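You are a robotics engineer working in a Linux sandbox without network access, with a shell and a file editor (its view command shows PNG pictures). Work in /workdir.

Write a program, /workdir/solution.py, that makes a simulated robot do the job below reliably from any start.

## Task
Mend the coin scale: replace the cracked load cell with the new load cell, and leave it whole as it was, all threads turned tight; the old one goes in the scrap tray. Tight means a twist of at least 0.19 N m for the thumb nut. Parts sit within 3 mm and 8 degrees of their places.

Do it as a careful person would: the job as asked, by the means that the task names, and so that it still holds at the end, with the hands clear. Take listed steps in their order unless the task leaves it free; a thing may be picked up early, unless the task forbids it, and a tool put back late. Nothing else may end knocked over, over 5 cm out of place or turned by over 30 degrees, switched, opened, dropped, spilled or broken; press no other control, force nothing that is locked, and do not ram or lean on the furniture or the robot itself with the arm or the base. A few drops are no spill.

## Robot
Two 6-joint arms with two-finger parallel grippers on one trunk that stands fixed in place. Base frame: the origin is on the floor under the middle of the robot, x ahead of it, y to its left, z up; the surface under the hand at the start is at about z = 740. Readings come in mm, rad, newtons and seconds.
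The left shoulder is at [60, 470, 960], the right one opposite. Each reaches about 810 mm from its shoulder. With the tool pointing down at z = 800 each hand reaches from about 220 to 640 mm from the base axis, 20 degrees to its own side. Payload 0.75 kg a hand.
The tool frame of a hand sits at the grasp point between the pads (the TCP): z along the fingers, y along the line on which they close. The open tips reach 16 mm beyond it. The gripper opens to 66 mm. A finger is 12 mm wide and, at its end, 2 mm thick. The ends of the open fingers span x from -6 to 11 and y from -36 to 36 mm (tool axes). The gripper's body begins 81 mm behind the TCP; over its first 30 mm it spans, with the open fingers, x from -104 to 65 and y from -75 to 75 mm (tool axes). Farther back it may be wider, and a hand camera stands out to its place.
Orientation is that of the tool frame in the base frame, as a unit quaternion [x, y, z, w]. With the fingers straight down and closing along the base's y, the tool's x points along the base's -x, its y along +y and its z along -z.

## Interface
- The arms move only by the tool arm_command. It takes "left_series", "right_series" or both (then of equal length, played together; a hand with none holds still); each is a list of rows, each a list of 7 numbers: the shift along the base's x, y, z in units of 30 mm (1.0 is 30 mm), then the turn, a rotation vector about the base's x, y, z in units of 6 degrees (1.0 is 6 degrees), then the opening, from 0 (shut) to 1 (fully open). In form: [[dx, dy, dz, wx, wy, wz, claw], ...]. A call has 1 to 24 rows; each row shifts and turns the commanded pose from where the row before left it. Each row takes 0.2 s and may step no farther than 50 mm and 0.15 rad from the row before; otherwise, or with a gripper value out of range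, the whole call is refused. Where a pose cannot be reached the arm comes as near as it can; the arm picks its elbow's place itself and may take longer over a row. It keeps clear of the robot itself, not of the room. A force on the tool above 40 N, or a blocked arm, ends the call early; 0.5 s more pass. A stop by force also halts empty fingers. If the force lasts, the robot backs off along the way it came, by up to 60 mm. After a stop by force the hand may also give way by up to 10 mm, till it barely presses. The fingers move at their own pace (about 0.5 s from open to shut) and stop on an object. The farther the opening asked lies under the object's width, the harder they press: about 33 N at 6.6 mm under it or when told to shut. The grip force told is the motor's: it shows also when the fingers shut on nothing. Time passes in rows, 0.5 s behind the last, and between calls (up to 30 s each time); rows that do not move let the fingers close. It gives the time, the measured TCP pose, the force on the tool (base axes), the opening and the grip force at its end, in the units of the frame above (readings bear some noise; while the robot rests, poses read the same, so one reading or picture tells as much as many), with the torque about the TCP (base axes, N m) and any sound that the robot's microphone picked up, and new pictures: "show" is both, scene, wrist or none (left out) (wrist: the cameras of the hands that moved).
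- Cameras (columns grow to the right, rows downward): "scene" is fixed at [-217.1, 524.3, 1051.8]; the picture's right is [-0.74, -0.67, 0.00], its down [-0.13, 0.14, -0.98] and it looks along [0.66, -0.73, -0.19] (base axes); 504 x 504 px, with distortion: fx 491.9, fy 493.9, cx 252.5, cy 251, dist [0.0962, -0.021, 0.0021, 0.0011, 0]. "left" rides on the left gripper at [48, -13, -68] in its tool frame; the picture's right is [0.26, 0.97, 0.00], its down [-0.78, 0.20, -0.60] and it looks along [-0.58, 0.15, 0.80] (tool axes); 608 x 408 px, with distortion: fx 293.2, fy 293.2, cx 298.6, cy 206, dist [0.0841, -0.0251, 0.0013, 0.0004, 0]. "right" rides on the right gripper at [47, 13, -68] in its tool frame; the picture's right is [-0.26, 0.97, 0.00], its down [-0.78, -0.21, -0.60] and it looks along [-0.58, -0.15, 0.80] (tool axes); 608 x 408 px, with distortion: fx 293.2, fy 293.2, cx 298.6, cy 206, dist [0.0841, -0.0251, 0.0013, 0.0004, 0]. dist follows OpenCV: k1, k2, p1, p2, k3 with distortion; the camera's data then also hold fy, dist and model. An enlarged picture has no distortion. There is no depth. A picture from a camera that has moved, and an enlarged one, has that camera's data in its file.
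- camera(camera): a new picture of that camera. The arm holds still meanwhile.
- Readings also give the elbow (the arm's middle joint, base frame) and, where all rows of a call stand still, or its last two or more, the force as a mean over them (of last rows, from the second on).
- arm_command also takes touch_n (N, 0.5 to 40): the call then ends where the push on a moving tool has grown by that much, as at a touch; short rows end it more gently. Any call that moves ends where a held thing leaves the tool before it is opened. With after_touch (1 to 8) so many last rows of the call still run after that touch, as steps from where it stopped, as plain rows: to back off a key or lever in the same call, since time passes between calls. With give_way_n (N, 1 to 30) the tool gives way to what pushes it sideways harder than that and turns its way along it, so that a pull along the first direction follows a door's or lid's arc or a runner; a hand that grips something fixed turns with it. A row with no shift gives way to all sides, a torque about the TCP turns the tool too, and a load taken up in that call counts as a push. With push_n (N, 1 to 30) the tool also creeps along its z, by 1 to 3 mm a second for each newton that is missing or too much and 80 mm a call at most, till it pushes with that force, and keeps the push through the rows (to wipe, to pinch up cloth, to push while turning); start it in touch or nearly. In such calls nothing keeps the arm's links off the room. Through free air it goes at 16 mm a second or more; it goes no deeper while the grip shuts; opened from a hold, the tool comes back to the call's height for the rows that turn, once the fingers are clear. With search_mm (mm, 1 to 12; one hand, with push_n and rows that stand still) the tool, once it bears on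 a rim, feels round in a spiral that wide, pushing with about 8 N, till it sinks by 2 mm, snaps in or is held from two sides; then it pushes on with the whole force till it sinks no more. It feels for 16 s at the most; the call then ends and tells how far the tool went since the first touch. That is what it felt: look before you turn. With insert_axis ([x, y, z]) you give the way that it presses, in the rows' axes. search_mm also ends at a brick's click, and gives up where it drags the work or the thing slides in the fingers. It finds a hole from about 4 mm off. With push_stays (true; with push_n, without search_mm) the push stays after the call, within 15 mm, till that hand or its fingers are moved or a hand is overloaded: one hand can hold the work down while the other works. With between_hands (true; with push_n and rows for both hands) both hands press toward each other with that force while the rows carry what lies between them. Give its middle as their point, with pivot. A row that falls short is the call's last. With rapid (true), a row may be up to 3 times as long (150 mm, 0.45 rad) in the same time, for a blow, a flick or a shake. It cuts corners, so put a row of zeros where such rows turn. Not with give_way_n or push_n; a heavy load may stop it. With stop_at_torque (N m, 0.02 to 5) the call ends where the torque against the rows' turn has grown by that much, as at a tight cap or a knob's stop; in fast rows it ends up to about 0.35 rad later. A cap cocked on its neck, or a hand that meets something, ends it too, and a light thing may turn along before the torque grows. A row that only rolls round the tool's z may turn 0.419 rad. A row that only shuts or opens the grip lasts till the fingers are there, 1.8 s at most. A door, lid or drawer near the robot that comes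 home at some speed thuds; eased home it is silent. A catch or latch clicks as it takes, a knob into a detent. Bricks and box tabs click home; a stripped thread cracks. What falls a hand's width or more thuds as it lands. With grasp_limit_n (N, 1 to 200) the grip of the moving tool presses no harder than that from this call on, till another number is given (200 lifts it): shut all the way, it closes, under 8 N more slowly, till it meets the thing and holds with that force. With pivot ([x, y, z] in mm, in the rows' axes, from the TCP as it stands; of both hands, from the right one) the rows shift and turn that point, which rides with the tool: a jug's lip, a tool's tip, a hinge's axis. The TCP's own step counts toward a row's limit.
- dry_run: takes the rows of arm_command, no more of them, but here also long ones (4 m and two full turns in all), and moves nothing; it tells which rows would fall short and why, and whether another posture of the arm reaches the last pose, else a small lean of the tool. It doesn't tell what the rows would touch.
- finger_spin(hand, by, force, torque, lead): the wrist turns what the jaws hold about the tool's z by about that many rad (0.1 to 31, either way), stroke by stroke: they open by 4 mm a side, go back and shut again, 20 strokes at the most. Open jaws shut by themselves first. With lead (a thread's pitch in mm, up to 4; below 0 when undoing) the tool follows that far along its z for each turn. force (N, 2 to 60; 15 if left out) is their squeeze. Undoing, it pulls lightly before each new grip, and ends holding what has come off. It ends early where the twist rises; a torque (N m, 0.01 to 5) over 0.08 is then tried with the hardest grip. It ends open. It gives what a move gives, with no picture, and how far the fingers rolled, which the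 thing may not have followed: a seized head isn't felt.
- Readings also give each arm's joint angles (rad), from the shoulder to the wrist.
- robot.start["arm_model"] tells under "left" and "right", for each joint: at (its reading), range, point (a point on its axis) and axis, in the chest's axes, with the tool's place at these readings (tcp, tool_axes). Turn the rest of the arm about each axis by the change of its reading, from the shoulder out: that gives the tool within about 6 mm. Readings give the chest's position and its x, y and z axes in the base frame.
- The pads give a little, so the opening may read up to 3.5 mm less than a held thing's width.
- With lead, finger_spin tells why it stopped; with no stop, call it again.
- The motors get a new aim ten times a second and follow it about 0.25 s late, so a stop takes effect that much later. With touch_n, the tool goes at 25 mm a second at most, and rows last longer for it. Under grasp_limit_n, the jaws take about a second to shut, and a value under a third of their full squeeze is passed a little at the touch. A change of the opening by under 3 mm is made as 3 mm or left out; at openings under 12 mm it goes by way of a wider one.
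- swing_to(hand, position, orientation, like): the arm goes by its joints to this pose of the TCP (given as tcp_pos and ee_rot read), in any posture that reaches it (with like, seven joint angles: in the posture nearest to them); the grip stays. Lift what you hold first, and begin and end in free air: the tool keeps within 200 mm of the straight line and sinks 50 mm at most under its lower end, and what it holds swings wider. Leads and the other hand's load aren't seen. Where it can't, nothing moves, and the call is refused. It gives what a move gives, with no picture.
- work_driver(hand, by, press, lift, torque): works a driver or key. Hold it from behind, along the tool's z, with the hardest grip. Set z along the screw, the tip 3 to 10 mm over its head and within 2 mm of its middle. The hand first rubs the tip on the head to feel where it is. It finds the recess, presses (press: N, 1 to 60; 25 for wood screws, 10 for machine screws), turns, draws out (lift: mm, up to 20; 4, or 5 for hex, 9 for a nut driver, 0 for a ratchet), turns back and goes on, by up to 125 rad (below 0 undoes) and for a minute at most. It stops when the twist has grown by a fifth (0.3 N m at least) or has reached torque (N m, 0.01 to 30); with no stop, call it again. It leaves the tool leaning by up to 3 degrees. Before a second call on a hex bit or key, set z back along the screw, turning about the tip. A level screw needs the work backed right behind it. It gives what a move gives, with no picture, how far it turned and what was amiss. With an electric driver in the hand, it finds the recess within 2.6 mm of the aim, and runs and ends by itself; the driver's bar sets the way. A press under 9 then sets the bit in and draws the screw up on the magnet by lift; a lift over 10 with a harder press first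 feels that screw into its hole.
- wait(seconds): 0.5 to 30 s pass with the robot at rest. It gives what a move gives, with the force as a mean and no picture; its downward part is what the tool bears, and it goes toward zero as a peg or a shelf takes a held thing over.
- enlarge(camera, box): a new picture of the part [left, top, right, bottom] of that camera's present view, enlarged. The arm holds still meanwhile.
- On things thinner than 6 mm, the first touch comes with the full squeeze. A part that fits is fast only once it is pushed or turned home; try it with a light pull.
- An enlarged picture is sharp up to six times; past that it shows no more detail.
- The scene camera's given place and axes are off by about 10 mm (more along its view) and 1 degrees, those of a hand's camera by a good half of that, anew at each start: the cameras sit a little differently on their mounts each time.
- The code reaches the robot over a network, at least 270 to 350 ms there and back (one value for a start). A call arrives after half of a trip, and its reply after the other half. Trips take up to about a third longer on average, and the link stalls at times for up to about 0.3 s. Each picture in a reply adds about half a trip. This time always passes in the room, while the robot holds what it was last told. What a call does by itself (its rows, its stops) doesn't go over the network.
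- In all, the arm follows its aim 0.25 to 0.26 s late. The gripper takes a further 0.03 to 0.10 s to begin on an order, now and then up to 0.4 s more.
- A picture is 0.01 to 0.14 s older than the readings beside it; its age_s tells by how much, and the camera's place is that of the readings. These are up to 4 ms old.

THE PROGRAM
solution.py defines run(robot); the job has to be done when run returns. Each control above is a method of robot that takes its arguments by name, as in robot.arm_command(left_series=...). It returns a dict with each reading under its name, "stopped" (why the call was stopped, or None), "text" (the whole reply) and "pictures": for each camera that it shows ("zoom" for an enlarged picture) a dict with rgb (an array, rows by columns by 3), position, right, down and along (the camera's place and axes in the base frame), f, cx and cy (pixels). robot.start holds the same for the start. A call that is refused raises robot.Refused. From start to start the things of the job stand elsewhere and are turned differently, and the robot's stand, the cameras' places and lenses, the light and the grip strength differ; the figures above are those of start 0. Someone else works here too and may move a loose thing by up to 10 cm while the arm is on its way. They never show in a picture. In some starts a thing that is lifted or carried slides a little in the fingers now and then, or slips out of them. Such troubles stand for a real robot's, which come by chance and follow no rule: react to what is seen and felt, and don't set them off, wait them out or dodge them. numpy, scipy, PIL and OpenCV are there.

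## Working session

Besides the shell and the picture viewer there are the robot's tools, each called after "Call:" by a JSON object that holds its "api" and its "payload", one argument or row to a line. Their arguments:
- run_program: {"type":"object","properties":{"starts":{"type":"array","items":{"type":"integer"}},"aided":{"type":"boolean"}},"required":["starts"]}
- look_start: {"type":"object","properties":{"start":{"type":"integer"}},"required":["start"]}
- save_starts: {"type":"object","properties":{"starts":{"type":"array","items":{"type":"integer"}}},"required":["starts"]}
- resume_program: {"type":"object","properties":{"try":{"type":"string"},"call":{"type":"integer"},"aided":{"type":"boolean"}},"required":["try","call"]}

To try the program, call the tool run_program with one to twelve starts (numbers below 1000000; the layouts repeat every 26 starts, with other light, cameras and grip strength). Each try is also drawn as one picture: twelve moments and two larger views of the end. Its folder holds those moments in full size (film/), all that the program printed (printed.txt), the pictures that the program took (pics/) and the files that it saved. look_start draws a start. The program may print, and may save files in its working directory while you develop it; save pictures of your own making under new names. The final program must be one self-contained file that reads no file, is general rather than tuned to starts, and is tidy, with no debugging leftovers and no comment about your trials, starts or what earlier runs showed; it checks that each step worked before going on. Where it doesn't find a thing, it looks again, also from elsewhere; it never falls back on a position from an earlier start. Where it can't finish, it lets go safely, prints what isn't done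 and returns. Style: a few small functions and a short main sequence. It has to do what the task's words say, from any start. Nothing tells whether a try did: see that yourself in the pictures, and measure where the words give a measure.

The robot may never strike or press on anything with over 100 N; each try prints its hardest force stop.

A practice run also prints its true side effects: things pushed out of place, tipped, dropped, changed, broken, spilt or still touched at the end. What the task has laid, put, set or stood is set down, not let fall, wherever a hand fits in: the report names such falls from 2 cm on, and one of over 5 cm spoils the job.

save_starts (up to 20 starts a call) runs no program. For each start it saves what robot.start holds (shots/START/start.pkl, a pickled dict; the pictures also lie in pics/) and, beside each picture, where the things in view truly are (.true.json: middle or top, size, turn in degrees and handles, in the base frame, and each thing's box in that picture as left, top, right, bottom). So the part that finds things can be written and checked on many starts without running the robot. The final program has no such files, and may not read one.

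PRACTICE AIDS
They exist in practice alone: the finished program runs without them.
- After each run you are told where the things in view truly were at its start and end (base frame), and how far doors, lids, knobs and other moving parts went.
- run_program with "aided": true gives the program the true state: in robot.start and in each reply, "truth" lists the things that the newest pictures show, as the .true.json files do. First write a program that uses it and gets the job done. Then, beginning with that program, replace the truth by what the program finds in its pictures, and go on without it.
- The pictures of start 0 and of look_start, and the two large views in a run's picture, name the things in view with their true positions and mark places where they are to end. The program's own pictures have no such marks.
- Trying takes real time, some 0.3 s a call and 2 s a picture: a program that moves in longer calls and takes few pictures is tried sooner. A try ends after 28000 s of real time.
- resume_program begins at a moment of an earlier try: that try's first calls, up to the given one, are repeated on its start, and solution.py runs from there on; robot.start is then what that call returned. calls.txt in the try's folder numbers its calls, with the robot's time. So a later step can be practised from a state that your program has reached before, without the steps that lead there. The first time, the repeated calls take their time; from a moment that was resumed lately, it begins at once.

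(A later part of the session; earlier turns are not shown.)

Call:
{"api": "run_program", "payload": {
  "starts": [52,53,54,55,56,57,58,59,60,61,62,63]
}}

```text
start 52: the program ran to its end; ended at 1189 s after 566 calls; force stops 0; side effects: none; picture: runs/025_start52/film.png
truly, at the start (base frame, mm): new load cell middle [348.0, 222.0, 769.0], turned -78.0 degrees; clamp plate middle [458.0, 52.0, 803.0], turned -90.0 degrees; scoop carrier middle [458.0, -45.0, 809.0], turned -90.0 degrees; coin scoop middle [458.0, -45.0, 825.0], turned -90.0 degrees; thumb nut middle [430.0, 52.0, 814.0], turned -90.0 degrees; thumb nut middle [486.0, 52.0, 814.0], turned -90.0 degrees; cracked load cell middle [458.0, 7.0, 793.0], turned -90.0 degrees; scrap top [343.0, -270.0, 753.0], turned -90.0 degrees; scrap tray middle [343.0, -270.0, 764.0], turned -90.0 degrees; repair job board middle [413.0, -20.0, 747.0], turned -90.0 degrees; coin scale base middle [458.0, -20.0, 783.0], turned -90.0 degrees; leaflet middle [700.0, -14.0, 873.0], turned -86.0 degrees
truly, at the end (base frame, mm): new load cell middle [460.0, 6.0, 793.0], turned -89.0 degrees; clamp plate middle [459.0, 51.0, 804.0], turned -90.0 degrees; scoop carrier middle [461.0, -46.0, 809.0], turned -89.0 degrees; coin scoop middle [461.0, -45.0, 825.0], turned -89.0 degrees; thumb nut middle [431.0, 51.0, 814.0], turned -80.0 degrees; thumb nut middle [487.0, 51.0, 815.0], turned -143.0 degrees; cracked load cell middle [346.0, -270.0, 769.0], turned -90.0 degrees; scrap top [344.0, -270.0, 753.0], turned -90.0 degrees; scrap tray middle [344.0, -270.0, 764.0], turned -90.0 degrees
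Trouble: the left hand cannot get to its place.

start 53: the program ran to its end; ended at 1080 s after 566 calls; force stops 0; side effects: none; picture: runs/025_start53/film.png
truly, at the start (base frame, mm): new load cell middle [344.0, 306.0, 765.0], turned -174.0 degrees; clamp plate middle [508.0, 152.0, 803.0], turned -90.0 degrees; scoop carrier middle [508.0, 55.0, 809.0], turned -90.0 degrees; coin scoop middle [508.0, 55.0, 825.0], turned -90.0 degrees; thumb nut middle [480.0, 152.0, 814.0], turned -90.0 degrees; thumb nut middle [536.0, 152.0, 814.0], turned -90.0 degrees; cracked load cell middle [508.0, 107.0, 793.0], turned -90.0 degrees; scrap top [393.0, -170.0, 753.0], turned -90.0 degrees; scrap tray middle [393.0, -170.0, 764.0], turned -90.0 degrees; repair job board middle [463.0, 80.0, 747.0], turned -90.0 degrees; coin scale base middle [508.0, 80.0, 783.0], turned -90.0 degrees; leaflet middle [741.0, 176.0, 873.0], turned -96.0 degrees
truly, at the end (base frame, mm): new load cell middle [509.0, 107.0, 793.0], turned -90.0 degrees; clamp plate middle [509.0, 151.0, 803.0], turned -90.0 degrees; scoop carrier middle [509.0, 54.0, 809.0], turned -91.0 degrees; coin scoop middle [509.0, 54.0, 825.0], turned -91.0 degrees; thumb nut middle [481.0, 152.0, 814.0], turned 92.0 degrees; thumb nut middle [537.0, 152.0, 814.0], turned 7.0 degrees; cracked load cell middle [393.0, -169.0, 769.0], turned -91.0 degrees; scrap top [394.0, -170.0, 753.0], turned -90.0 degrees; scrap tray middle [394.0, -170.0, 764.0], turned -90.0 degrees
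Trouble: the left hand cannot get to its place.
Trouble: the coin scoop is not in the fingers.

start 54: the program ran to its end; ended at 1404 s after 720 calls; force stops 0; side effects: ls nut1 is still touched; picture: runs/025_start54/film.png
truly, at the start (base frame, mm): new load cell middle [494.0, 94.0, 765.0], turned -79.0 degrees; clamp plate middle [508.0, -48.0, 803.0], turned -90.0 degrees; scoop carrier middle [508.0, -145.0, 809.0], turned -90.0 degrees; coin scoop middle [508.0, -145.0, 825.0], turned -90.0 degrees; thumb nut middle [480.0, -48.0, 814.0], turned -90.0 degrees; thumb nut middle [536.0, -48.0, 814.0], turned -90.0 degrees; cracked load cell middle [508.0, -93.0, 793.0], turned -90.0 degrees; scrap top [393.0, -370.0, 753.0], turned -90.0 degrees; scrap tray middle [393.0, -370.0, 764.0], turned -90.0 degrees; repair job board middle [463.0, -120.0, 747.0], turned -90.0 degrees; coin scale base middle [508.0, -120.0, 783.0], turned -90.0 degrees
truly, at the end (base frame, mm): new load cell middle [508.0, -92.0, 793.0], turned -89.0 degrees; clamp plate middle [507.0, -47.0, 804.0], turned -90.0 degrees; scoop carrier middle [506.0, -280.0, 759.0], turned -90.0 degrees; coin scoop middle [375.0, -184.0, 762.0], turned -90.0 degrees; thumb nut middle [562.0, -279.0, 755.0], turned 33.0 degrees; thumb nut middle [540.0, -38.0, 834.0], turned 76.0 degrees; cracked load cell middle [393.0, -370.0, 769.0], turned -90.0 degrees; scrap top [394.0, -369.0, 753.0], turned -90.0 degrees; coin scale base middle [508.0, -119.0, 783.0], turned -89.0 degrees; repair job board middle [464.0, -120.0, 747.0], turned -90.0 degrees; leaflet middle [770.0, -132.0, 873.0], turned -92.0 degrees; scrap tray middle [394.0, -369.0, 764.0], turned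 -90.0 degrees; brush sleeve middle [641.0, 175.0, 567.0], turned -90.0 degrees; goods board middle [621.0, 175.0, 554.0], turned -90.0 degrees; scale carton middle [721.0, 175.0, 569.0], turned -90.0 degrees
Trouble: the thumb nut is not in the fingers.
Trouble: the thumb nut does not lie as it did.
Trouble: the thumb nut did not go onto its seat.
Trouble: the thumb nut did not go onto its seat.
line 1554, in attempt
    return step(bench, *things)
  File "solution.py", line 1519, in screw_on
    spinner.put_on()
    ~~~~~~~~~~~~~~^^
  File "solution.py", line 1453, in put_on
    insert(bench, arm, nut, seat)
    ~~~~~~^^^^^^^^^^^^^^^^^^^^^^^
  File "solution.py", line 1328, in insert
    raise Trouble(f'the {thing.name} did not go onto its seat')
          ~~~~~~~^^^^^^^^^^^^^^^^^^^^^^^^^^^^^^^^^^^^^^^^^^^^^^
  File "solution.py", line 1708, in _tr1
    if NT[0]>=MAXT: raise Cut('too many troubles')
                    ^^^^^^^^^^^^^^^^^^^^^^^^^^^^^^
<run_path>.Cut: too many troubles

start 55: the program ran to its end; ended at 870 s after 453 calls; force stops 0; side effects: none; picture: runs/025_start55/film.png
truly, at the start (base frame, mm): new load cell middle [441.0, 256.0, 765.0], turned -151.0 degrees; clamp plate middle [458.0, 102.0, 803.0], turned -90.0 degrees; scoop carrier middle [458.0, 5.0, 809.0], turned -90.0 degrees; coin scoop middle [458.0, 5.0, 825.0], turned -90.0 degrees; thumb nut middle [430.0, 102.0, 814.0], turned -90.0 degrees; thumb nut middle [486.0, 102.0, 814.0], turned -90.0 degrees; cracked load cell middle [458.0, 57.0, 793.0], turned -90.0 degrees; scrap top [343.0, -220.0, 753.0], turned -90.0 degrees; scrap tray middle [343.0, -220.0, 764.0], turned -90.0 degrees; repair job board middle [413.0, 30.0, 747.0], turned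 -90.0 degrees; coin scale base middle [458.0, 30.0, 783.0], turned -90.0 degrees
truly, at the end (base frame, mm): new load cell middle [459.0, 56.0, 793.0], turned -90.0 degrees; scoop carrier middle [458.0, 4.0, 809.0], turned -90.0 degrees; coin scoop middle [458.0, 5.0, 825.0], turned -89.0 degrees; cracked load cell middle [342.0, -223.0, 769.0], turned 90.0 degrees; scrap tray middle [344.0, -220.0, 764.0], turned -90.0 degrees
Trouble: the scoop carrier does not lie as it did.

start 56: the program ran to its end; ended at 1118 s after 543 calls; force stops 0; side effects: ls clamp is still touched; ls nut0 is still touched; picture: runs/025_start56/film.png
truly, at the start (base frame, mm): new load cell middle [466.0, 110.0, 765.0], turned -66.0 degrees; clamp plate middle [508.0, -48.0, 803.0], turned -90.0 degrees; scoop carrier middle [508.0, -145.0, 809.0], turned -90.0 degrees; coin scoop middle [508.0, -145.0, 825.0], turned -90.0 degrees; thumb nut middle [480.0, -48.0, 814.0], turned -90.0 degrees; thumb nut middle [536.0, -48.0, 814.0], turned -90.0 degrees; cracked load cell middle [508.0, -93.0, 793.0], turned -90.0 degrees; scrap top [393.0, -370.0, 753.0], turned -90.0 degrees; scrap tray middle [393.0, -370.0, 764.0], turned -90.0 degrees; repair job board middle [463.0, -120.0, 747.0], turned -90.0 degrees; coin scale base middle [508.0, -120.0, 783.0], turned -90.0 degrees; duster middle [768.0, -448.0, 761.0], its own corners [[707.0, -475.0, 741.0], [673.0, -399.0, 744.0], [782.0, -499.0, 782.0], [823.0, -532.0, 741.0]], 21% lying open; leaflet middle [743.0, -81.0, 873.0], turned -91.0 degrees
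truly, at the end (base frame, mm): new load cell middle [551.0, -224.0, 793.0], turned -92.0 degrees; clamp plate middle [553.0, -179.0, 804.0], turned -92.0 degrees; scoop carrier middle [543.0, -408.0, 759.0], turned -92.0 degrees; coin scoop middle [419.0, -293.0, 762.0], turned -92.0 degrees; thumb nut middle [525.0, -178.0, 820.0], turned 25.0 degrees; thumb nut middle [581.0, -180.0, 815.0], turned 99.0 degrees; cracked load cell middle [428.0, -505.0, 769.0], turned -91.0 degrees; scrap top [429.0, -501.0, 753.0], turned -92.0 degrees; coin scale base middle [551.0, -251.0, 783.0], turned -92.0 degrees; repair job board middle [507.0, -248.0, 747.0], turned -92.0 degrees; leaflet middle [753.0, -84.0, 873.0], turned -92.0 degrees; scrap tray middle [429.0, -501.0, 764.0], turned -92.0 degrees; duster middle [768.0, -448.0, 761.0], its own corners [[707.0, -475.0, 741.0], [673.0, -399.0, 744.0], [782.0, -499.0, 782.0], [823.0, -532.0, 741.0]], 21% lying open
Trouble: the new load cell does not lie as it did.
Trouble: the right hand cannot get to its place.
Trouble: the right hand was stopped on its way.
Trouble: the right hand was stopped on its way.
))
    ~~~~~~^^^^^^^^^^^^^^^^^^^^^^^^^^^^^^^^^^^^^^^^^^^^^^^^^^^^^
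  File "solution.py", line 1141, in travel
    check_move(bench, arm, arm.follow([arm.solve(T) for T in way]))
    ~~~~~~~~~~^^^^^^^^^^^^^^^^^^^^^^^^^^^^^^^^^^^^^^^^^^^^^^^^^^^^^
  File "solution.py", line 1111, in check_move
    raise Trouble(f'the {arm.name} hand was stopped on its way')
          ~~~~~~~^^^^^^^^^^^^^^^^^^^^^^^^^^^^^^^^^^^^^^^^^^^^^^^
  File "solution.py", line 1708, in _tr1
    if NT[0]>=MAXT: raise Cut('too many troubles')
                    ^^^^^^^^^^^^^^^^^^^^^^^^^^^^^^
<run_path>.Cut: too many troubles

start 57: the program ran to its end; ended at 1035 s after 499 calls; force stops 0; side effects: none; picture: runs/025_start57/film.png
truly, at the start (base frame, mm): new load cell middle [468.0, 210.0, 765.0], turned 108.0 degrees; clamp plate middle [458.0, 52.0, 803.0], turned -90.0 degrees; scoop carrier middle [458.0, -45.0, 809.0], turned -90.0 degrees; coin scoop middle [458.0, -45.0, 825.0], turned -90.0 degrees; thumb nut middle [430.0, 52.0, 814.0], turned -90.0 degrees; thumb nut middle [486.0, 52.0, 814.0], turned -90.0 degrees; cracked load cell middle [458.0, 7.0, 793.0], turned -90.0 degrees; scrap top [343.0, -270.0, 753.0], turned -90.0 degrees; coin scale base middle [458.0, -20.0, 783.0], turned -90.0 degrees; repair job board middle [413.0, -20.0, 747.0], turned -90.0 degrees; scrap tray middle [343.0, -270.0, 764.0], turned -90.0 degrees; leaflet middle [697.0, 59.0, 873.0], turned -95.0 degrees
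truly, at the end (base frame, mm): new load cell middle [460.0, 6.0, 793.0], turned -91.0 degrees; clamp plate middle [460.0, 51.0, 803.0], turned -91.0 degrees; scoop carrier middle [459.0, -46.0, 809.0], turned -91.0 degrees; coin scoop middle [459.0, -46.0, 825.0], turned -91.0 degrees; thumb nut middle [432.0, 51.0, 814.0], turned 85.0 degrees; thumb nut middle [488.0, 51.0, 815.0], turned 142.0 degrees; cracked load cell middle [344.0, -271.0, 769.0], turned -90.0 degrees; scrap top [344.0, -271.0, 753.0], turned -90.0 degrees; scrap tray middle [344.0, -271.0, 764.0], turned -90.0 degrees

start 58: the program ran to its end; ended at 1542 s after 748 calls; force stops 1, the hardest at 40 N; side effects: none; picture: runs/025_start58/film.png
truly, at the start (base frame, mm): new load cell middle [370.0, 145.0, 765.0], turned -12.0 degrees; clamp plate middle [458.0, 2.0, 803.0], turned -90.0 degrees; scoop carrier middle [458.0, -95.0, 809.0], turned -90.0 degrees; coin scoop middle [458.0, -95.0, 825.0], turned -90.0 degrees; thumb nut middle [430.0, 2.0, 814.0], turned -90.0 degrees; thumb nut middle [486.0, 2.0, 814.0], turned -90.0 degrees; cracked load cell middle [458.0, -43.0, 793.0], turned -90.0 degrees; scrap top [343.0, -320.0, 753.0], turned -90.0 degrees; scrap tray middle [343.0, -320.0, 764.0], turned -90.0 degrees; coin scale base middle [458.0, -70.0, 783.0], turned -90.0 degrees; repair job board middle [413.0, -70.0, 747.0], turned -90.0 degrees; leaflet middle [719.0, -71.0, 873.0], turned -89.0 degrees; duster middle [718.0, -398.0, 761.0], its own corners [[657.0, -425.0, 741.0], [623.0, -349.0, 744.0], [732.0, -449.0, 782.0], [773.0, -482.0, 741.0]], 21% lying open
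truly, at the end (base frame, mm): new load cell middle [458.0, -44.0, 793.0], turned -89.0 degrees; clamp plate middle [457.0, 1.0, 803.0], turned -90.0 degrees; scoop carrier middle [459.0, -96.0, 809.0], turned -89.0 degrees; coin scoop middle [459.0, -95.0, 825.0], turned -89.0 degrees; thumb nut middle [430.0, 1.0, 814.0], turned 6.0 degrees; thumb nut middle [486.0, 1.0, 814.0], turned 105.0 degrees; cracked load cell middle [343.0, -318.0, 769.0], turned -90.0 degrees; scrap top [343.0, -320.0, 753.0], turned -90.0 degrees; scrap tray middle [343.0, -320.0, 764.0], turned -90.0 degrees
Trouble: the left hand cannot get to its place.
Trouble: the left hand cannot get to its place.
Trouble: the left hand cannot get to its place.

start 59: the program ran to its end; ended at 772 s after 346 calls; force stops 0; side effects: none; picture: runs/025_start59/film.png
truly, at the start (base frame, mm): new load cell middle [383.0, 193.0, 765.0], turned 149.0 degrees; clamp plate middle [458.0, 52.0, 803.0], turned -90.0 degrees; scoop carrier middle [458.0, -45.0, 809.0], turned -90.0 degrees; coin scoop middle [458.0, -45.0, 825.0], turned -90.0 degrees; thumb nut middle [430.0, 52.0, 814.0], turned -90.0 degrees; thumb nut middle [486.0, 52.0, 814.0], turned -90.0 degrees; cracked load cell middle [458.0, 7.0, 793.0], turned -90.0 degrees; scrap top [343.0, -270.0, 753.0], turned -90.0 degrees; coin scale base middle [458.0, -20.0, 783.0], turned -90.0 degrees; repair job board middle [413.0, -20.0, 747.0], turned -90.0 degrees; scrap tray middle [343.0, -270.0, 764.0], turned -90.0 degrees; leaflet middle [691.0, -19.0, 873.0], turned -90.0 degrees
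truly, at the end (base frame, mm): new load cell middle [426.0, 56.0, 793.0], turned -85.0 degrees; clamp plate middle [422.0, 100.0, 804.0], turned -87.0 degrees; scoop carrier middle [440.0, -251.0, 759.0], turned -86.0 degrees; coin scoop middle [441.0, -156.0, 762.0], turned -86.0 degrees; thumb nut middle [486.0, 53.0, 771.0], turned -4.0 degrees; thumb nut middle [450.0, 102.0, 820.0], turned -112.0 degrees; cracked load cell middle [325.0, -218.0, 769.0], turned 94.0 degrees; scrap top [327.0, -223.0, 753.0], turned -86.0 degrees; coin scale base middle [426.0, 28.0, 783.0], turned -87.0 degrees; repair job board middle [381.0, 26.0, 747.0], turned -86.0 degrees; leaflet middle [691.0, -19.0, 873.0], turned -90.0 degrees; scrap tray middle [327.0, -223.0, 764.0], turned -86.0 degrees
Trouble: the new load cell does not lie as it did.
Trouble: the left hand cannot get to its place.
Trouble: the place for the thumb nut is taken.
Trouble: the thumb nut is not in the fingers.
~~~~~~~~~~^^^^^^^^^^^^^^^^^^^^^^^^^^^^^
  File "solution.py", line 1403, in regrip
    self.measure(self.bench.look(self.arm))
    ~~~~~~~~~~~~^^^^^^^^^^^^^^^^^^^^^^^^^^^
  File "solution.py", line 1394, in measure
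    self.nut.lose('is not on its stud')
    ~~~~~~~~~~~~~^^^^^^^^^^^^^^^^^^^^^^
  File "solution.py", line 701, in lose
    raise Trouble(f'the {self.name} {why}')
          ~~~~~~~^^^^^^^^^^^^^^^^^^^^^^^^^^
  File "solution.py", line 1708, in _tr1
    if NT[0]>=MAXT: raise Cut('too many troubles')
                    ^^^^^^^^^^^^^^^^^^^^^^^^^^^^^^
<run_path>.Cut: too many troubles

start 60: the program ran to its end; ended at 1326 s after 638 calls; force stops 0; side effects: ls nut1 is still touched; picture: runs/025_start60/film.png
truly, at the start (base frame, mm): new load cell middle [450.0, 160.0, 765.0], turned 87.0 degrees; clamp plate middle [458.0, 2.0, 803.0], turned -90.0 degrees; coin scoop middle [458.0, -95.0, 825.0], turned -90.0 degrees; thumb nut middle [430.0, 2.0, 814.0], turned -90.0 degrees; thumb nut middle [486.0, 2.0, 814.0], turned -90.0 degrees; cracked load cell middle [458.0, -43.0, 793.0], turned -90.0 degrees; scrap top [343.0, -320.0, 753.0], turned -90.0 degrees; scrap tray middle [343.0, -320.0, 764.0], turned -90.0 degrees; coin scale base middle [458.0, -70.0, 783.0], turned -90.0 degrees; repair job board middle [413.0, -70.0, 747.0], turned -90.0 degrees; leaflet middle [697.0, -94.0, 873.0], turned -90.0 degrees; duster middle [718.0, -398.0, 761.0], its own corners [[657.0, -425.0, 741.0], [623.0, -349.0, 744.0], [732.0, -449.0, 782.0], [773.0, -482.0, 741.0]], 21% lying open
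truly, at the end (base frame, mm): new load cell middle [460.0, -43.0, 793.0], turned -90.0 degrees; clamp plate middle [460.0, 2.0, 804.0], turned -90.0 degrees; scoop carrier middle [513.0, -351.0, 759.0], turned -90.0 degrees; coin scoop middle [464.0, -256.0, 762.0], turned -90.0 degrees; thumb nut middle [401.0, 82.0, 755.0], turned 18.0 degrees; thumb nut middle [490.0, 0.0, 837.0], turned 165.0 degrees; cracked load cell middle [343.0, -320.0, 769.0], turned -90.0 degrees; scrap top [344.0, -320.0, 753.0], turned -90.0 degrees; coin scale base middle [460.0, -71.0, 783.0], turned -90.0 degrees; repair job board middle [414.0, -70.0, 747.0], turned -90.0 degrees; leaflet middle [697.0, -94.0, 873.0], turned -90.0 degrees; scrap tray middle [344.0, -320.0, 764.0], turned -90.0 degrees
Trouble: the scoop carrier does not lie as it did.
Trouble: the scoop carrier does not lie as it did.
Trouble: the scoop carrier does not lie as it did.
Trouble: the thumb nut did not go onto its seat.
line 1554, in attempt
    return step(bench, *things)
  File "solution.py", line 1519, in screw_on
    spinner.put_on()
    ~~~~~~~~~~~~~~^^
  File "solution.py", line 1453, in put_on
    insert(bench, arm, nut, seat)
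    ~~~~~~^^^^^^^^^^^^^^^^^^^^^^^
  File "solution.py", line 1328, in insert
    raise Trouble(f'the {thing.name} did not go onto its seat')
          ~~~~~~~^^^^^^^^^^^^^^^^^^^^^^^^^^^^^^^^^^^^^^^^^^^^^^
  File "solution.py", line 1708, in _tr1
    if NT[0]>=MAXT: raise Cut('too many troubles')
                    ^^^^^^^^^^^^^^^^^^^^^^^^^^^^^^
<run_path>.Cut: too many troubles

start 61: the program ran to its end; ended at 1185 s after 598 calls; force stops 0; side effects: none; picture: runs/025_start61/film.png
truly, at the start (base frame, mm): new load cell middle [402.0, 184.0, 765.0], turned 163.0 degrees; clamp plate middle [458.0, 52.0, 803.0], turned -90.0 degrees; scoop carrier middle [458.0, -45.0, 809.0], turned -90.0 degrees; coin scoop middle [458.0, -45.0, 825.0], turned -90.0 degrees; thumb nut middle [430.0, 52.0, 814.0], turned -90.0 degrees; thumb nut middle [486.0, 52.0, 814.0], turned -90.0 degrees; cracked load cell middle [458.0, 7.0, 793.0], turned -90.0 degrees; scrap top [343.0, -270.0, 753.0], turned -90.0 degrees; coin scale base middle [458.0, -20.0, 783.0], turned -90.0 degrees; repair job board middle [413.0, -20.0, 747.0], turned -90.0 degrees; scrap tray middle [343.0, -270.0, 764.0], turned -90.0 degrees; leaflet middle [680.0, 53.0, 873.0], turned -88.0 degrees
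truly, at the end (base frame, mm): new load cell middle [456.0, 9.0, 793.0], turned -90.0 degrees; clamp plate middle [456.0, 54.0, 803.0], turned -89.0 degrees; coin scoop middle [458.0, -42.0, 825.0], turned -90.0 degrees; thumb nut middle [429.0, 54.0, 814.0], turned 110.0 degrees; thumb nut middle [485.0, 54.0, 814.0], turned 172.0 degrees; cracked load cell middle [344.0, -268.0, 769.0], turned -90.0 degrees; scrap top [343.0, -269.0, 753.0], turned -90.0 degrees; scrap tray middle [343.0, -269.0, 764.0], turned -90.0 degrees
Trouble: the thumb nut does not lie as it did.
Trouble: the scoop carrier does not lie as it did.

start 62: the program ran to its end; ended at 1601 s after 785 calls; force stops 0; side effects: none; picture: runs/025_start62/film.png
truly, at the start (base frame, mm): new load cell middle [407.0, 176.0, 765.0], turned 33.0 degrees; clamp plate middle [458.0, 2.0, 803.0], turned -90.0 degrees; scoop carrier middle [458.0, -95.0, 809.0], turned -90.0 degrees; coin scoop middle [458.0, -95.0, 825.0], turned -90.0 degrees; thumb nut middle [430.0, 2.0, 814.0], turned -90.0 degrees; thumb nut middle [486.0, 2.0, 814.0], turned -90.0 degrees; cracked load cell middle [458.0, -43.0, 793.0], turned -90.0 degrees; scrap top [343.0, -320.0, 753.0], turned -90.0 degrees; scrap tray middle [343.0, -320.0, 764.0], turned -90.0 degrees; coin scale base middle [458.0, -70.0, 783.0], turned -90.0 degrees; repair job board middle [413.0, -70.0, 747.0], turned -90.0 degrees; leaflet middle [702.0, -39.0, 873.0], turned -87.0 degrees; duster middle [718.0, -398.0, 761.0], its own corners [[657.0, -425.0, 741.0], [623.0, -349.0, 744.0], [732.0, -449.0, 782.0], [773.0, -482.0, 741.0]], 21% lying open
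truly, at the end (base frame, mm): new load cell middle [454.0, -45.0, 793.0], turned -90.0 degrees; clamp plate middle [454.0, 1.0, 803.0], turned -90.0 degrees; scoop carrier middle [454.0, -97.0, 809.0], turned -90.0 degrees; coin scoop middle [459.0, -256.0, 762.0], turned -90.0 degrees; thumb nut middle [482.0, 1.0, 814.0], turned 147.0 degrees; cracked load cell middle [343.0, -321.0, 769.0], turned -90.0 degrees; scrap top [343.0, -321.0, 753.0], turned -90.0 degrees; coin scale base middle [455.0, -72.0, 783.0], turned -90.0 degrees; repair job board middle [411.0, -72.0, 747.0], turned -90.0 degrees; leaflet middle [702.0, -39.0, 873.0], turned -87.0 degrees; scrap tray middle [343.0, -321.0, 764.0], turned -90.0 degrees; duster middle [718.0, -398.0, 761.0], its own corners [[657.0, -425.0, 741.0], [623.0, -349.0, 744.0], [732.0, -449.0, 782.0], [773.0, -482.0, 741.0]], 21% lying open
Trouble: the left hand cannot get to its place.
Trouble: the thumb nut did not go onto its seat.
Trouble: the thumb nut is not in the fingers.
, thing))
    ~~~~~~~~~^^^^^^^^^^^^^^^^^^^^^^^^^^^^^^^^^^^^^^^^^^^^^^^^^^^^^^^^^^^^^^^^^^^^^^^^^^^^^^^^^^^^^^^^^^^^
  File "solution.py", line 1157, in reach_for
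    travel(bench, arm, above(thing, thing.pose @ grip, 16))
    ~~~~~~^^^^^^^^^^^^^^^^^^^^^^^^^^^^^^^^^^^^^^^^^^^^^^^^^
  File "solution.py", line 1141, in travel
    check_move(bench, arm, arm.follow([arm.solve(T) for T in way]))
                           ~~~~~~~~~~^^^^^^^^^^^^^^^^^^^^^^^^^^^^^
  File "solution.py", line 1712, in _fo1
    if CALL[1]>MAXS: raise Cut('time')
                     ^^^^^^^^^^^^^^^^^
<run_path>.Cut: time

start 63: the program ran to its end; ended at 1121 s after 560 calls; force stops 0; side effects: ls nut0 is still touched; picture: runs/025_start63/film.png
truly, at the start (base frame, mm): new load cell middle [422.0, 205.0, 765.0], turned -155.0 degrees; clamp plate middle [458.0, 52.0, 803.0], turned -90.0 degrees; scoop carrier middle [458.0, -45.0, 809.0], turned -90.0 degrees; coin scoop middle [458.0, -45.0, 825.0], turned -90.0 degrees; thumb nut middle [430.0, 52.0, 814.0], turned -90.0 degrees; thumb nut middle [486.0, 52.0, 814.0], turned -90.0 degrees; cracked load cell middle [458.0, 7.0, 793.0], turned -90.0 degrees; scrap top [343.0, -270.0, 753.0], turned -90.0 degrees; coin scale base middle [458.0, -20.0, 783.0], turned -90.0 degrees; repair job board middle [413.0, -20.0, 747.0], turned -90.0 degrees; scrap tray middle [343.0, -270.0, 764.0], turned -90.0 degrees
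truly, at the end (base frame, mm): new load cell middle [413.0, 65.0, 793.0], turned -87.0 degrees; clamp plate middle [410.0, 110.0, 804.0], turned -86.0 degrees; scoop carrier middle [432.0, -242.0, 759.0], turned -86.0 degrees; coin scoop middle [432.0, -147.0, 762.0], turned -86.0 degrees; thumb nut middle [383.0, 108.0, 820.0], turned 158.0 degrees; thumb nut middle [439.0, 111.0, 814.0], turned -58.0 degrees; cracked load cell middle [319.0, -221.0, 769.0], turned -87.0 degrees; coin scale base middle [415.0, 38.0, 783.0], turned -86.0 degrees; repair job board middle [372.0, 34.0, 747.0], turned -86.0 degrees; scrap tray middle [319.0, -220.0, 764.0], turned -86.0 degrees; leaflet middle [731.0, 26.0, 873.0], turned -91.0 degrees
Trouble: the left hand cannot get to its place.
Trouble: the left hand cannot get to its place.
Trouble: the left hand cannot get to its place.
Trouble: the place for the thumb nut is taken.
))
    ~~~~~~^^^^^^^^^^^^^^^^^^^^^^^^^^^^^^^^^^^^^^^^^^^^^^^^^^^^^
  File "solution.py", line 1141, in travel
    check_move(bench, arm, arm.follow([arm.solve(T) for T in way]))
    ~~~~~~~~~~^^^^^^^^^^^^^^^^^^^^^^^^^^^^^^^^^^^^^^^^^^^^^^^^^^^^^
  File "solution.py", line 1111, in check_move
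    raise Trouble(f'the {arm.name} hand was stopped on its way')
          ~~~~~~~^^^^^^^^^^^^^^^^^^^^^^^^^^^^^^^^^^^^^^^^^^^^^^^
  File "solution.py", line 1708, in _tr1
    if NT[0]>=MAXT: raise Cut('too many troubles')
                    ^^^^^^^^^^^^^^^^^^^^^^^^^^^^^^
<run_path>.Cut: too many troubles
```

```bash
cd /workdir; for n in 52 53 54 55 56 57 58 59 60 61 62 63; do echo == $n; grep -E 'TROUBLE|discover' runs/025_start$n/log.txt | tail -n +4 | cut -c1-190; done
```

```text
== 52
[390 836s] TROUBLE the left hand cannot get to its place ['attempt', 'screw_on', 'put_on', 'insert', 'align', 'trim', '_tr1']
[403 866s]   discover thumb nut True merit 0.88 3 views [ -6.69 153.14  -0.61   4.51   0.   102.7 ] up [-0.    0.08  1.  ] truth []
[410 889s]   discover thumb nut True merit 0.96 3 views [ -5.42 153.12  -1.46   0.81  -0.    -4.64] up [-0.    0.01  1.  ] truth []
== 53
[332 600s] TROUBLE the left hand cannot get to its place ['attempt', 'screw_on', 'put_on', 'insert', 'align', 'trim', '_tr1']
[344 626s]   discover thumb nut True merit 0.92 3 views [-61.96 153.04  -0.6    7.12  -0.    13.81] up [-0.    0.12  0.99] truth []
[351 649s]   discover thumb nut True merit 0.97 3 views [-61.38 151.95  -0.6    2.07  -0.   -13.3 ] up [0.   0.04 1.  ] truth []
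[530 992s] TROUBLE the coin scoop is not in the fingers ['take', 'lift', 'go', 'check_move', 'check_grip', 'lose', '_tr1']
[538 1011s]   discover coin scoop True merit 1.22 3 views [-130.16   73.3     0.72   -0.73   -2.46    1.12] up [ 0.04 -0.01  1.  ] truth []
[545 1038s]   discover coin scoop True merit 1.08 3 views [-130.48   73.43    0.24    0.29   -0.96    1.22] up [0.02 0.01 1.  ] truth []
== 54
[131 307s] TROUBLE the thumb nut is not in the fingers ['set_down', 'hover', 'travel', 'check_move', 'check_grip', 'lose', '_tr1']
[138 322s]   discover thumb nut True merit 1.12 3 views [ 31.27 -54.34  28.07 174.42  -0.   153.16] up [-0.   0.1 -1. ] truth []
[144 340s]   discover thumb nut True merit 1.11 3 views [ 31.33 -53.55  28.63 179.66  -0.    27.19] up [-0.    0.01 -1.  ] truth []
[177 437s] TROUBLE the thumb nut does not lie as it did ['put_aside', 'bring', 'set_down', 'lower', 'spot_lying', 'lose', '_tr1']
[186 462s]   discover thumb nut True merit 0.94 3 views [-126.53   25.69   -0.57    4.55   -0.    -29.69] up [0.   0.08 1.  ] truth []
[193 481s]   discover thumb nut True merit 0.95 3 views [-126.68   25.01   -0.46    0.98   -0.    -26.73] up [0.   0.02 1.  ] truth []
[525 1056s] TROUBLE the thumb nut did not go onto its seat ['run', 'attempt', 'attempt', 'screw_on', 'put_on', 'insert', '_tr1']
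[540 1096s]   discover thumb nut True merit 0.86 3 views [-56.2  155.68  -0.15   4.49  -0.    28.48] up [0.   0.08 1.  ] truth []
[547 1117s]   discover thumb nut True merit 0.97 3 views [-55.34 155.71   0.22   3.88   0.   -16.01] up [-0.    0.07  1.  ] truth []
[615 1229s] TROUBLE the thumb nut did not go onto its seat ['run', 'attempt', 'attempt', 'screw_on', 'put_on', 'insert', '_tr1']
[627 1255s]   discover thumb nut True merit 0.91 3 views [  56.07 -205.09   -0.52    4.96   -0.    -72.97] up [-0.    0.09  1.  ] truth []
[633 1276s]   discover thumb nut True merit 0.99 3 views [  54.62 -205.26   -0.98    2.04    0.    106.23] up [-0.    0.04  1.  ] truth []
[720 1403s] TROUBLE the thumb nut did not go onto its seat ['run', 'attempt', 'attempt', 'screw_on', 'put_on', 'insert', '_tr1']
== 55
[388 747s] TROUBLE the scoop carrier does not lie as it did ['bring', 'take', 'reach_for', '<lambda>', 'spot_lying', 'lose', '_tr1']
[395 765s]   discover scoop carrier True merit 0.94 3 views [ -0.46 241.17   0.07   0.93  -3.56   0.82] up [0.06 0.02 1.  ] truth []
[402 790s]   discover scoop carrier True merit 0.84 3 views [ -0.97 240.59  -0.63  -0.11   2.13   1.43] up [-0.04 -0.    1.  ] truth []
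== 56
[259 603s] TROUBLE the new load cell does not lie as it did ['bring', 'take', 'reach_for', '<lambda>', 'spot_lying', 'lose', '_tr1']
[266 619s]   discover new load cell False merit 0.00 3 views [-40.3  230.99  -0.98   0.41  -5.66  24.34] up [0.1  0.01 1.  ] truth []
[272 637s]   discover new load cell True merit 1.14 3 views [ 40.63 210.24  -0.16  -0.75   0.95  50.94] up [-0.02 -0.01  1.  ] truth []
[279 659s]   discover new load cell True merit 1.19 3 views [ 40.61 210.16  -0.45  -0.29  -0.42  50.8 ] up [ 0.01 -0.    1.  ] truth []
[540 1106s] TROUBLE the right hand cannot get to its place ['attempt', 'screw_on', 'put_on', 'insert', 'align', 'trim', '_tr1']
[541 1111s] TROUBLE the right hand was stopped on its way ['attempt', 'park', 'set_down', 'hover', 'travel', 'check_move', '_tr1']
[542 1114s] TROUBLE the right hand was stopped on its way ['attempt', 'park', 'set_down', 'hover', 'travel', 'check_move', '_tr1']
[543 1118s] TROUBLE the right hand was stopped on its way ['attempt', 'park', 'set_down', 'hover', 'travel', 'check_move', '_tr1']
== 57
== 58
[296 659s] TROUBLE the left hand cannot get to its place ['refit', 'bring', 'seat_on', 'insert', 'align', 'trim', '_tr1']
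[308 683s]   discover new load cell True merit 1.50 3 views [  4.46 248.12  -0.25  -0.18  -0.2   90.22] up [ 0. -0.  1.] truth []
[315 706s]   discover new load cell True merit 1.33 3 views [  4.37 243.06  -0.45   0.27   9.96  90.28] up [-0.17  0.    0.98] truth []
[331 747s] TROUBLE the left hand cannot get to its place ['refit', 'bring', 'seat_on', 'insert', 'align', 'trim', '_tr1']
[343 771s]   discover new load cell True merit 1.51 3 views [ -5.79 289.34  -0.41   0.17  -0.5   89.94] up [0.01 0.   1.  ] truth []
[350 793s]   discover new load cell True merit 1.56 3 views [ -5.42 289.22  -2.47   0.66   0.35  90.16] up [-0.01  0.01  1.  ] truth []
[366 832s] TROUBLE the left hand cannot get to its place ['refit', 'bring', 'seat_on', 'insert', 'align', 'trim', '_tr1']
[378 857s]   discover new load cell True merit 1.47 3 views [-53.83 193.35  -0.45  -0.25   1.07   0.1 ] up [-0.02 -0.    1.  ] truth []
[385 880s]   discover new load cell True merit 1.38 3 views [-53.25 193.54  -1.09  -0.56   0.19   0.07] up [-0.   -0.01  1.  ] truth []
== 59
[217 516s] TROUBLE the new load cell does not lie as it did ['bring', 'take', 'reach_for', '<lambda>', 'spot_lying', 'lose', '_tr1']
[224 532s]   discover new load cell True merit 1.31 3 views [-116.53  232.63   -0.88   -0.43    7.17 -119.01] up [-0.12 -0.01  0.99] truth []
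[231 555s]   discover new load cell True merit 1.23 3 views [-115.89  232.01   -0.07   -0.53    7.31 -119.07] up [-0.13 -0.01  0.99] truth []
[306 678s] TROUBLE the left hand cannot get to its place ['attempt', 'screw_on', 'put_on', 'insert', 'align', 'trim', '_tr1']
[308 682s] TROUBLE the place for the thumb nut is taken ['run', 'run', 'attempt', 'attempt', 'park', 'set_down', '_tr1']
[309 688s] TROUBLE the thumb nut is not in the fingers ['set_down', 'hover', 'travel', 'check_move', 'check_grip', 'lose', '_tr1']
[316 706s]   discover thumb nut True merit 0.91 3 views [-33.24 207.69  -0.12   5.55  -0.   -68.47] up [0.  0.1 1. ] truth []
[323 729s]   discover thumb nut True merit 0.97 3 views [-34.19 207.17   0.48   2.12   0.    16.71] up [0.   0.04 1.  ] truth []
[346 772s] TROUBLE the thumb nut is not on its stud ['attempt', 'screw_on', 'run_down', 'regrip', 'measure', 'lose', '_tr1']
== 60
[69 147s] TROUBLE the scoop carrier does not lie as it did ['put_aside', 'bring', 'set_down', 'lower', 'spot_lying', 'lose', '_tr1']
[76 165s]   discover scoop carrier True merit 0.82 3 views [  -2.69 -281.29   -0.39   -1.2    -0.13   -0.17] up [ 0.   -0.02  1.  ] truth []
[83 189s]   discover scoop carrier True merit 0.93 3 views [  -2.01 -280.09   -0.09    1.42    0.15   -0.56] up [-0.    0.02  1.  ] truth []
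[98 215s] TROUBLE the scoop carrier does not lie as it did ['put_aside', 'bring', 'set_down', 'lower', 'spot_lying', 'lose', '_tr1']
[105 234s]   discover scoop carrier True merit 0.84 3 views [  52.74 -280.68    1.38    0.68   -0.69    0.5 ] up [0.01 0.01 1.  ] truth []
[112 258s]   discover scoop carrier True merit 0.84 3 views [  52.53 -280.35   -0.55    0.95   -0.02    0.46] up [0.   0.02 1.  ] truth []
[125 282s] TROUBLE the scoop carrier does not lie as it did ['put_aside', 'bring', 'set_down', 'lower', 'spot_lying', 'lose', '_tr1']
[132 301s]   discover scoop carrier True merit 0.80 3 views [  -1.43 -279.32   -0.25   -0.99   -1.03    0.45] up [ 0.02 -0.02  1.  ] truth []
[139 325s]   discover scoop carrier True merit 0.91 3 views [  -1.69 -278.32   -0.5     1.63    0.33    0.03] up [-0.01  0.03  1.  ] truth []
[558 1166s] TROUBLE the thumb nut did not go onto its seat ['run', 'attempt', 'attempt', 'screw_on', 'put_on', 'insert', '_tr1']
[571 1196s]   discover thumb nut True merit 0.91 3 views [  1.74 161.21  -0.26   2.59   0.     3.83] up [0.   0.05 1.  ] truth []
[578 1220s]   discover thumb nut True merit 0.93 3 views [  1.8  161.05  -1.07   1.56   0.   -16.23] up [-0.    0.03  1.  ] truth []
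[638 1325s] TROUBLE the thumb nut did not go onto its seat ['run', 'attempt', 'attempt', 'screw_on', 'put_on', 'insert', '_tr1']
== 61
[355 765s] TROUBLE the thumb nut does not lie as it did ['put_on', 'take', 'reach_for', '<lambda>', 'spot_lying', 'lose', '_tr1']
[362 779s]   discover thumb nut True merit 0.93 3 views [ -15.65  152.22    0.39    3.44    0.   -117.06] up [-0.    0.06  1.  ] truth []
[369 802s]   discover thumb nut True merit 1.02 3 views [-16.7  153.04  -0.3    1.86   0.    -5.67] up [-0.    0.03  1.  ] truth []
[466 989s] TROUBLE the scoop carrier does not lie as it did ['bring', 'take', 'reach_for', '<lambda>', 'spot_lying', 'lose', '_tr1']
[474 1008s]   discover scoop carrier True merit 0.81 3 views [  -3.13 -281.69    1.14   -1.24   -1.52   -0.35] up [ 0.03 -0.02  1.  ] truth []
[481 1029s]   discover scoop carrier True merit 0.72 3 views [  -3.72 -280.88    0.7    -0.13    0.53   -0.17] up [-0.01 -0.    1.  ] truth []
== 62
[296 663s] TROUBLE the left hand cannot get to its place ['refit', 'bring', 'seat_on', 'insert', 'align', 'trim', '_tr1']
[308 689s]   discover new load cell True merit 1.21 3 views [ 49.5  241.9   -0.49  -0.35  -7.     0.95] up [ 0.12 -0.01  0.99] truth []
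[315 712s]   discover new load cell True merit 1.23 3 views [ 46.51 241.46  -1.41   0.08  -0.56   0.68] up [0.01 0.   1.  ] truth []
[559 1157s] TROUBLE the thumb nut did not go onto its seat ['run', 'attempt', 'attempt', 'screw_on', 'put_on', 'insert', '_tr1']
[571 1184s]   discover thumb nut True merit 0.84 3 views [-114.57 -111.61   -0.22    4.33    0.     42.95] up [-0.    0.08  1.  ] truth []
[578 1204s]   discover thumb nut True merit 0.93 3 views [-113.41 -111.73   -0.12    3.1     0.    -57.12] up [0.   0.05 1.  ] truth []
[588 1227s] TROUBLE the thumb nut is not in the fingers ['put_on', 'hover', 'travel', 'check_move', 'check_grip', 'lose', '_tr1']
[595 1242s]   discover thumb nut True merit 0.81 3 views [-92.8  -81.99   0.21   4.08  -0.   112.63] up [0.   0.07 1.  ] truth []
[602 1262s]   discover thumb nut True merit 0.91 3 views [-91.93 -80.6   -0.07   4.97  -0.   -10.9 ] up [0.   0.09 1.  ] truth []
== 63
[419 855s] TROUBLE the left hand cannot get to its place ['attempt', 'screw_on', 'put_on', 'insert', 'align', 'trim', '_tr1']
[431 882s]   discover thumb nut True merit 0.89 3 views [ -2.94 155.32  -1.     2.99   0.    48.81] up [-0.    0.05  1.  ] truth []
[438 905s]   discover thumb nut True merit 0.89 3 views [ -0.38 154.03  -1.29   6.83  -0.   -69.77] up [0.   0.12 0.99] truth []
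[486 979s] TROUBLE the left hand cannot get to its place ['attempt', 'screw_on', 'put_on', 'insert', 'align', 'trim', '_tr1']
[498 1007s]   discover thumb nut True merit 0.90 3 views [ -6.7  155.23  -0.84   4.13  -0.    40.56] up [0.   0.07 1.  ] truth []
[505 1029s]   discover thumb nut True merit 0.92 3 views [ -4.53 154.34  -0.9    7.9   -0.   -42.02] up [0.   0.14 0.99] truth []
[557 1112s] TROUBLE the left hand cannot get to its place ['attempt', 'screw_on', 'put_on', 'insert', 'align', 'trim', '_tr1']
[559 1117s] TROUBLE the place for the thumb nut is taken ['run', 'run', 'attempt', 'attempt', 'park', 'set_down', '_tr1']
[560 1121s] TROUBLE the left hand was stopped on its way ['attempt', 'park', 'set_down', 'hover', 'travel', 'check_move', '_tr1']
```

```bash
cd /workdir && cat > tools/lg.sh <<'E'
#!/bin/bash
# lg.sh RUN_startN a b [width]
awk -v a=$2 -v b=$3 '{n=substr($1,2)+0; if(n>=a && n<=b) print}' /workdir/runs/$1*/log.txt | sed 's/  */ /g;s/\[ /[/g;s/ \]/]/g' | cut -c1-${4:-200}
E
chmod +x tools/lg.sh; tools/lg.sh 025_start52 378 391; echo; tools/lg.sh 025_start58 286 297
```

```text
[378 814s] scale left share 0.75 miss [0.03 -0.33 0.92 0.37 -0.2 -0.17] sd [0.25 0.37 0.48 0.36 0.28 0.24] 
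[378 814s] spot thumb nut held True share 0.69 n 96 moved [-0.24 -0.4 -0.28 0.11 4.64 0.03] at [-26.76 69.76 67.2 -0.18 4.76 104.69]
[378 814s] OVER thumb nut depth 3 [1.24 -2.24 2.4 -4.56 -1.4 -0.31]
[379 819s] move left 16 to [-28.05 70.07 80.01] err [1.09 -0.83 4.23 -0.56 -0.46 0.12] bend 0.32 F [3.9 -5.4 6.] M [-0.1 0.27 0.03] w 24.2 
[380 819s] scale left share 0.75 miss [-0.11 -0.4 0.48 0.37 -0.18 -0.19] sd [0.26 0.38 0.49 0.36 0.28 0.24] 
[380 819s] spot thumb nut held True share 0.69 n 96 moved [-0.12 -0.39 0.09 -0.16 -0.06 0.06] at [-26.81 69.83 67.22 0.01 4.87 104.83]
[380 819s] OVER thumb nut depth 3 [1.19 -2.17 2.42 -4.71 -1.24 -0.17]
[381 824s] move left 16 to [-28.07 70.12 80.01] err [0.84 -0.74 4.13 -0.67 -0.19 0.08] bend 0.33 F [3.2 -2.5 1.8] M [-0.06 0.14 0.] w 24.2 
[382 824s] scale left share 0.75 miss [0.23 -0.46 0.38 0.25 -0.14 -0.06] sd [0.26 0.37 0.49 0.36 0.28 0.24] 
[382 824s] spot thumb nut held True share 0.68 n 97 moved [0.1 -0.43 -0.36 0.07 -0.23 0.02] at [-26.72 69.69 67.43 0.05 4.85 104.82]
[382 824s] OVER thumb nut depth 3 [1.28 -2.31 2.63 -4.7 -1.2 -0.18]
[383 826s] move left 3 to [-27.8 70.22 96.3] err [1.32 -1.58 4.08 -0.31 -0.23 0.08] bend 0.29 F [7.8 -10.3 -0.9] M [-0.01 0.02 0.03] w 24.2 
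[384 826s] scale left share 0.75 miss [-0.28 0.43 -1.2 -0.21 -0.17 -0.19] sd [0.35 0.44 0.54 0.39 0.29 0.27] 
[384 826s] spot thumb nut held True share 0.70 n 96 moved [-0.15 -0.38 0.2 0.03 0. -0.03] at [-26.24 69.29 82.67 -0.06 5.32 104.84]
[385 829s] move left 4 to [-36.52 81.02 87.06] err [-3.3 1.37 -1.9 0.68 0.54 -0.17] bend 0.33 F [-5.2 7.7 -0.4] M [-0.04 0.02 -0.03] w 24.2 
[386 829s] scale left share 0.73 miss [-0.12 -0.44 0.51 -0.05 -0.47 -0.09] sd [0.23 0.27 0.46 0.41 0.2 0.34] 
[386 829s] spot thumb nut held True share 0.68 n 96 moved [-0.05 -0.3 0.11 0.12 -0.04 0.01] at [-40.21 84.36 68.56 0.1 -0.72 104.85]
[387 832s] move left 7 to [-36.71 81.26 87.07] err [1.29 -0.88 2.9 -0.78 -0.46 0.13] bend 0.34 F [1. -2.4 0.8] M [0. 0.03 -0.03] w 24.2 
[388 833s] move left 1 to [-28.58 71.2 89.95] err [-1.1 0.94 -0.15 0.27 0.2 0.11] bend 0.35 F [6.8 -8.3 -3.] M [0.07 0. -0.05] w 24.2 
[389 835s] move left 4 to [-36.73 81.34 87.05] err [0.55 0.25 0.07 -0.12 -0.06 0.13] bend 0.33 F [-6.7 9.2 0.] M [-0.06 0.01 0.04] w 24.2 
[390 836s] move left 1 to [-28.53 71.1 87.11] err [-3.73 4.4 -2.64 1.59 1.1 0.53] bend 0.32 F [2.8 -3.1 -2.1] M [0.21 0.07 -0.07] w 24.2 
[390 836s] TROUBLE the left hand cannot get to its place ['attempt', 'screw_on', 'put_on', 'insert', 'align', 'trim', '_tr1']

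[286 636s] open left 0 -> 21.4 32.9 F [-0.5 1.1 0.1] M [0. 0.11 -0.03] at [-106.98 218.97 20.34]
[287 638s] move left 6 to [-106.98 218.97 42.34] err [-0.26 0.55 -2.66 0.31 0.23 -0.03] bend 1.56 F [0.3 0.4 -4.9] M [-0.05 -0.03 -0.04] w 21.4 
[288 638s] scale not seen, share 0.00 0
[288 638s] spot new load cell held True share 0.74 n 390 moved [-0.68 0.05 1.88 0.7 -1.48 0.28] at [-84.81 214.35 17.53 -0.73 -0.05 76.78]
[289 643s] move left 17 to [-22.98 78.9 70.51] err [1.76 -3.98 18.98 -1.17 -0.81 0.01] bend 0.30 F [-7.1 9.5 13.2] M [0.09 0.11 0.03] w 21.4 
[290 643s] scale left share 0.79 miss [-0.22 -0.47 0.25 0.25 -0.17 0.18] sd [0.62 0.32 0.47 0.2 0.38 0.18] 
[290 643s] spot new load cell held True share 0.75 n 392 moved [0.3 -0.06 -0.69 0.51 0.74 0.2] at [-20.85 52.05 68.12 -0.28 -1.07 0.21]
[291 646s] move left 11 to [-21.24 76.35 60.66] err [2.71 -4.83 29.11 -1.92 -1.23 -0.18] bend 0.31 F [-1.5 2.4 23.5] M [0.39 0.42 -0.07] w 21.4 
[292 646s] scale left share 0.79 miss [-0.03 -0. 0.22 0.19 0.11 0.07] sd [0.37 0.36 0.34 0.2 0.25 0.24] 
[292 646s] spot new load cell held True share 0.76 n 393 moved [-0.03 -0.07 -0.33 0.55 0.28 0.11] at [-18.31 48.59 69.1 -1.57 -1.13 -0.06]
[293 650s] move left 10 to [-20.61 75.51 60.46] err [2.68 -4.22 29.44 -1.77 -1.17 0.01] bend 0.31 F [-8.1 9.5 22.3] M [0.28 0.27 -0.04] w 21.4 
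[294 653s] move left 10 to [-20.62 75.53 60.45] err [2.45 -4.05 29.4 -1.86 -1.14 0.02] bend 0.32 F [-6.2 8.5 22.1] M [0.36 0.37 -0.01] w 21.4 
[295 656s] move left 10 to [-20.63 75.55 60.46] err [2.79 -4.31 29.35 -1.86 -1.26 -0.01] bend 0.32 F [-9.2 11.1 23.1] M [0.13 0.35 -0.04] w 21.4 
[296 659s] move left 10 to [-20.63 75.57 60.43] err [2.91 -4.52 29.46 -1.64 -1.12 -0.03] bend 0.29 F [-6.3 6.7 21.6] M [0.33 0.45 -0.05] w 21.4 
[296 659s] TROUBLE the left hand cannot get to its place ['refit', 'bring', 'seat_on', 'insert', 'align', 'trim', '_tr1']
[297 663s] move left 17 to [-18.36 248.15 51.15] err [-1.42 -0.84 -1.88 0.04 -0.11 0.06] bend 1.34 F [5.2 -4. -4.4] M [-0.01 0.1 -0.06] w 21.4 
```

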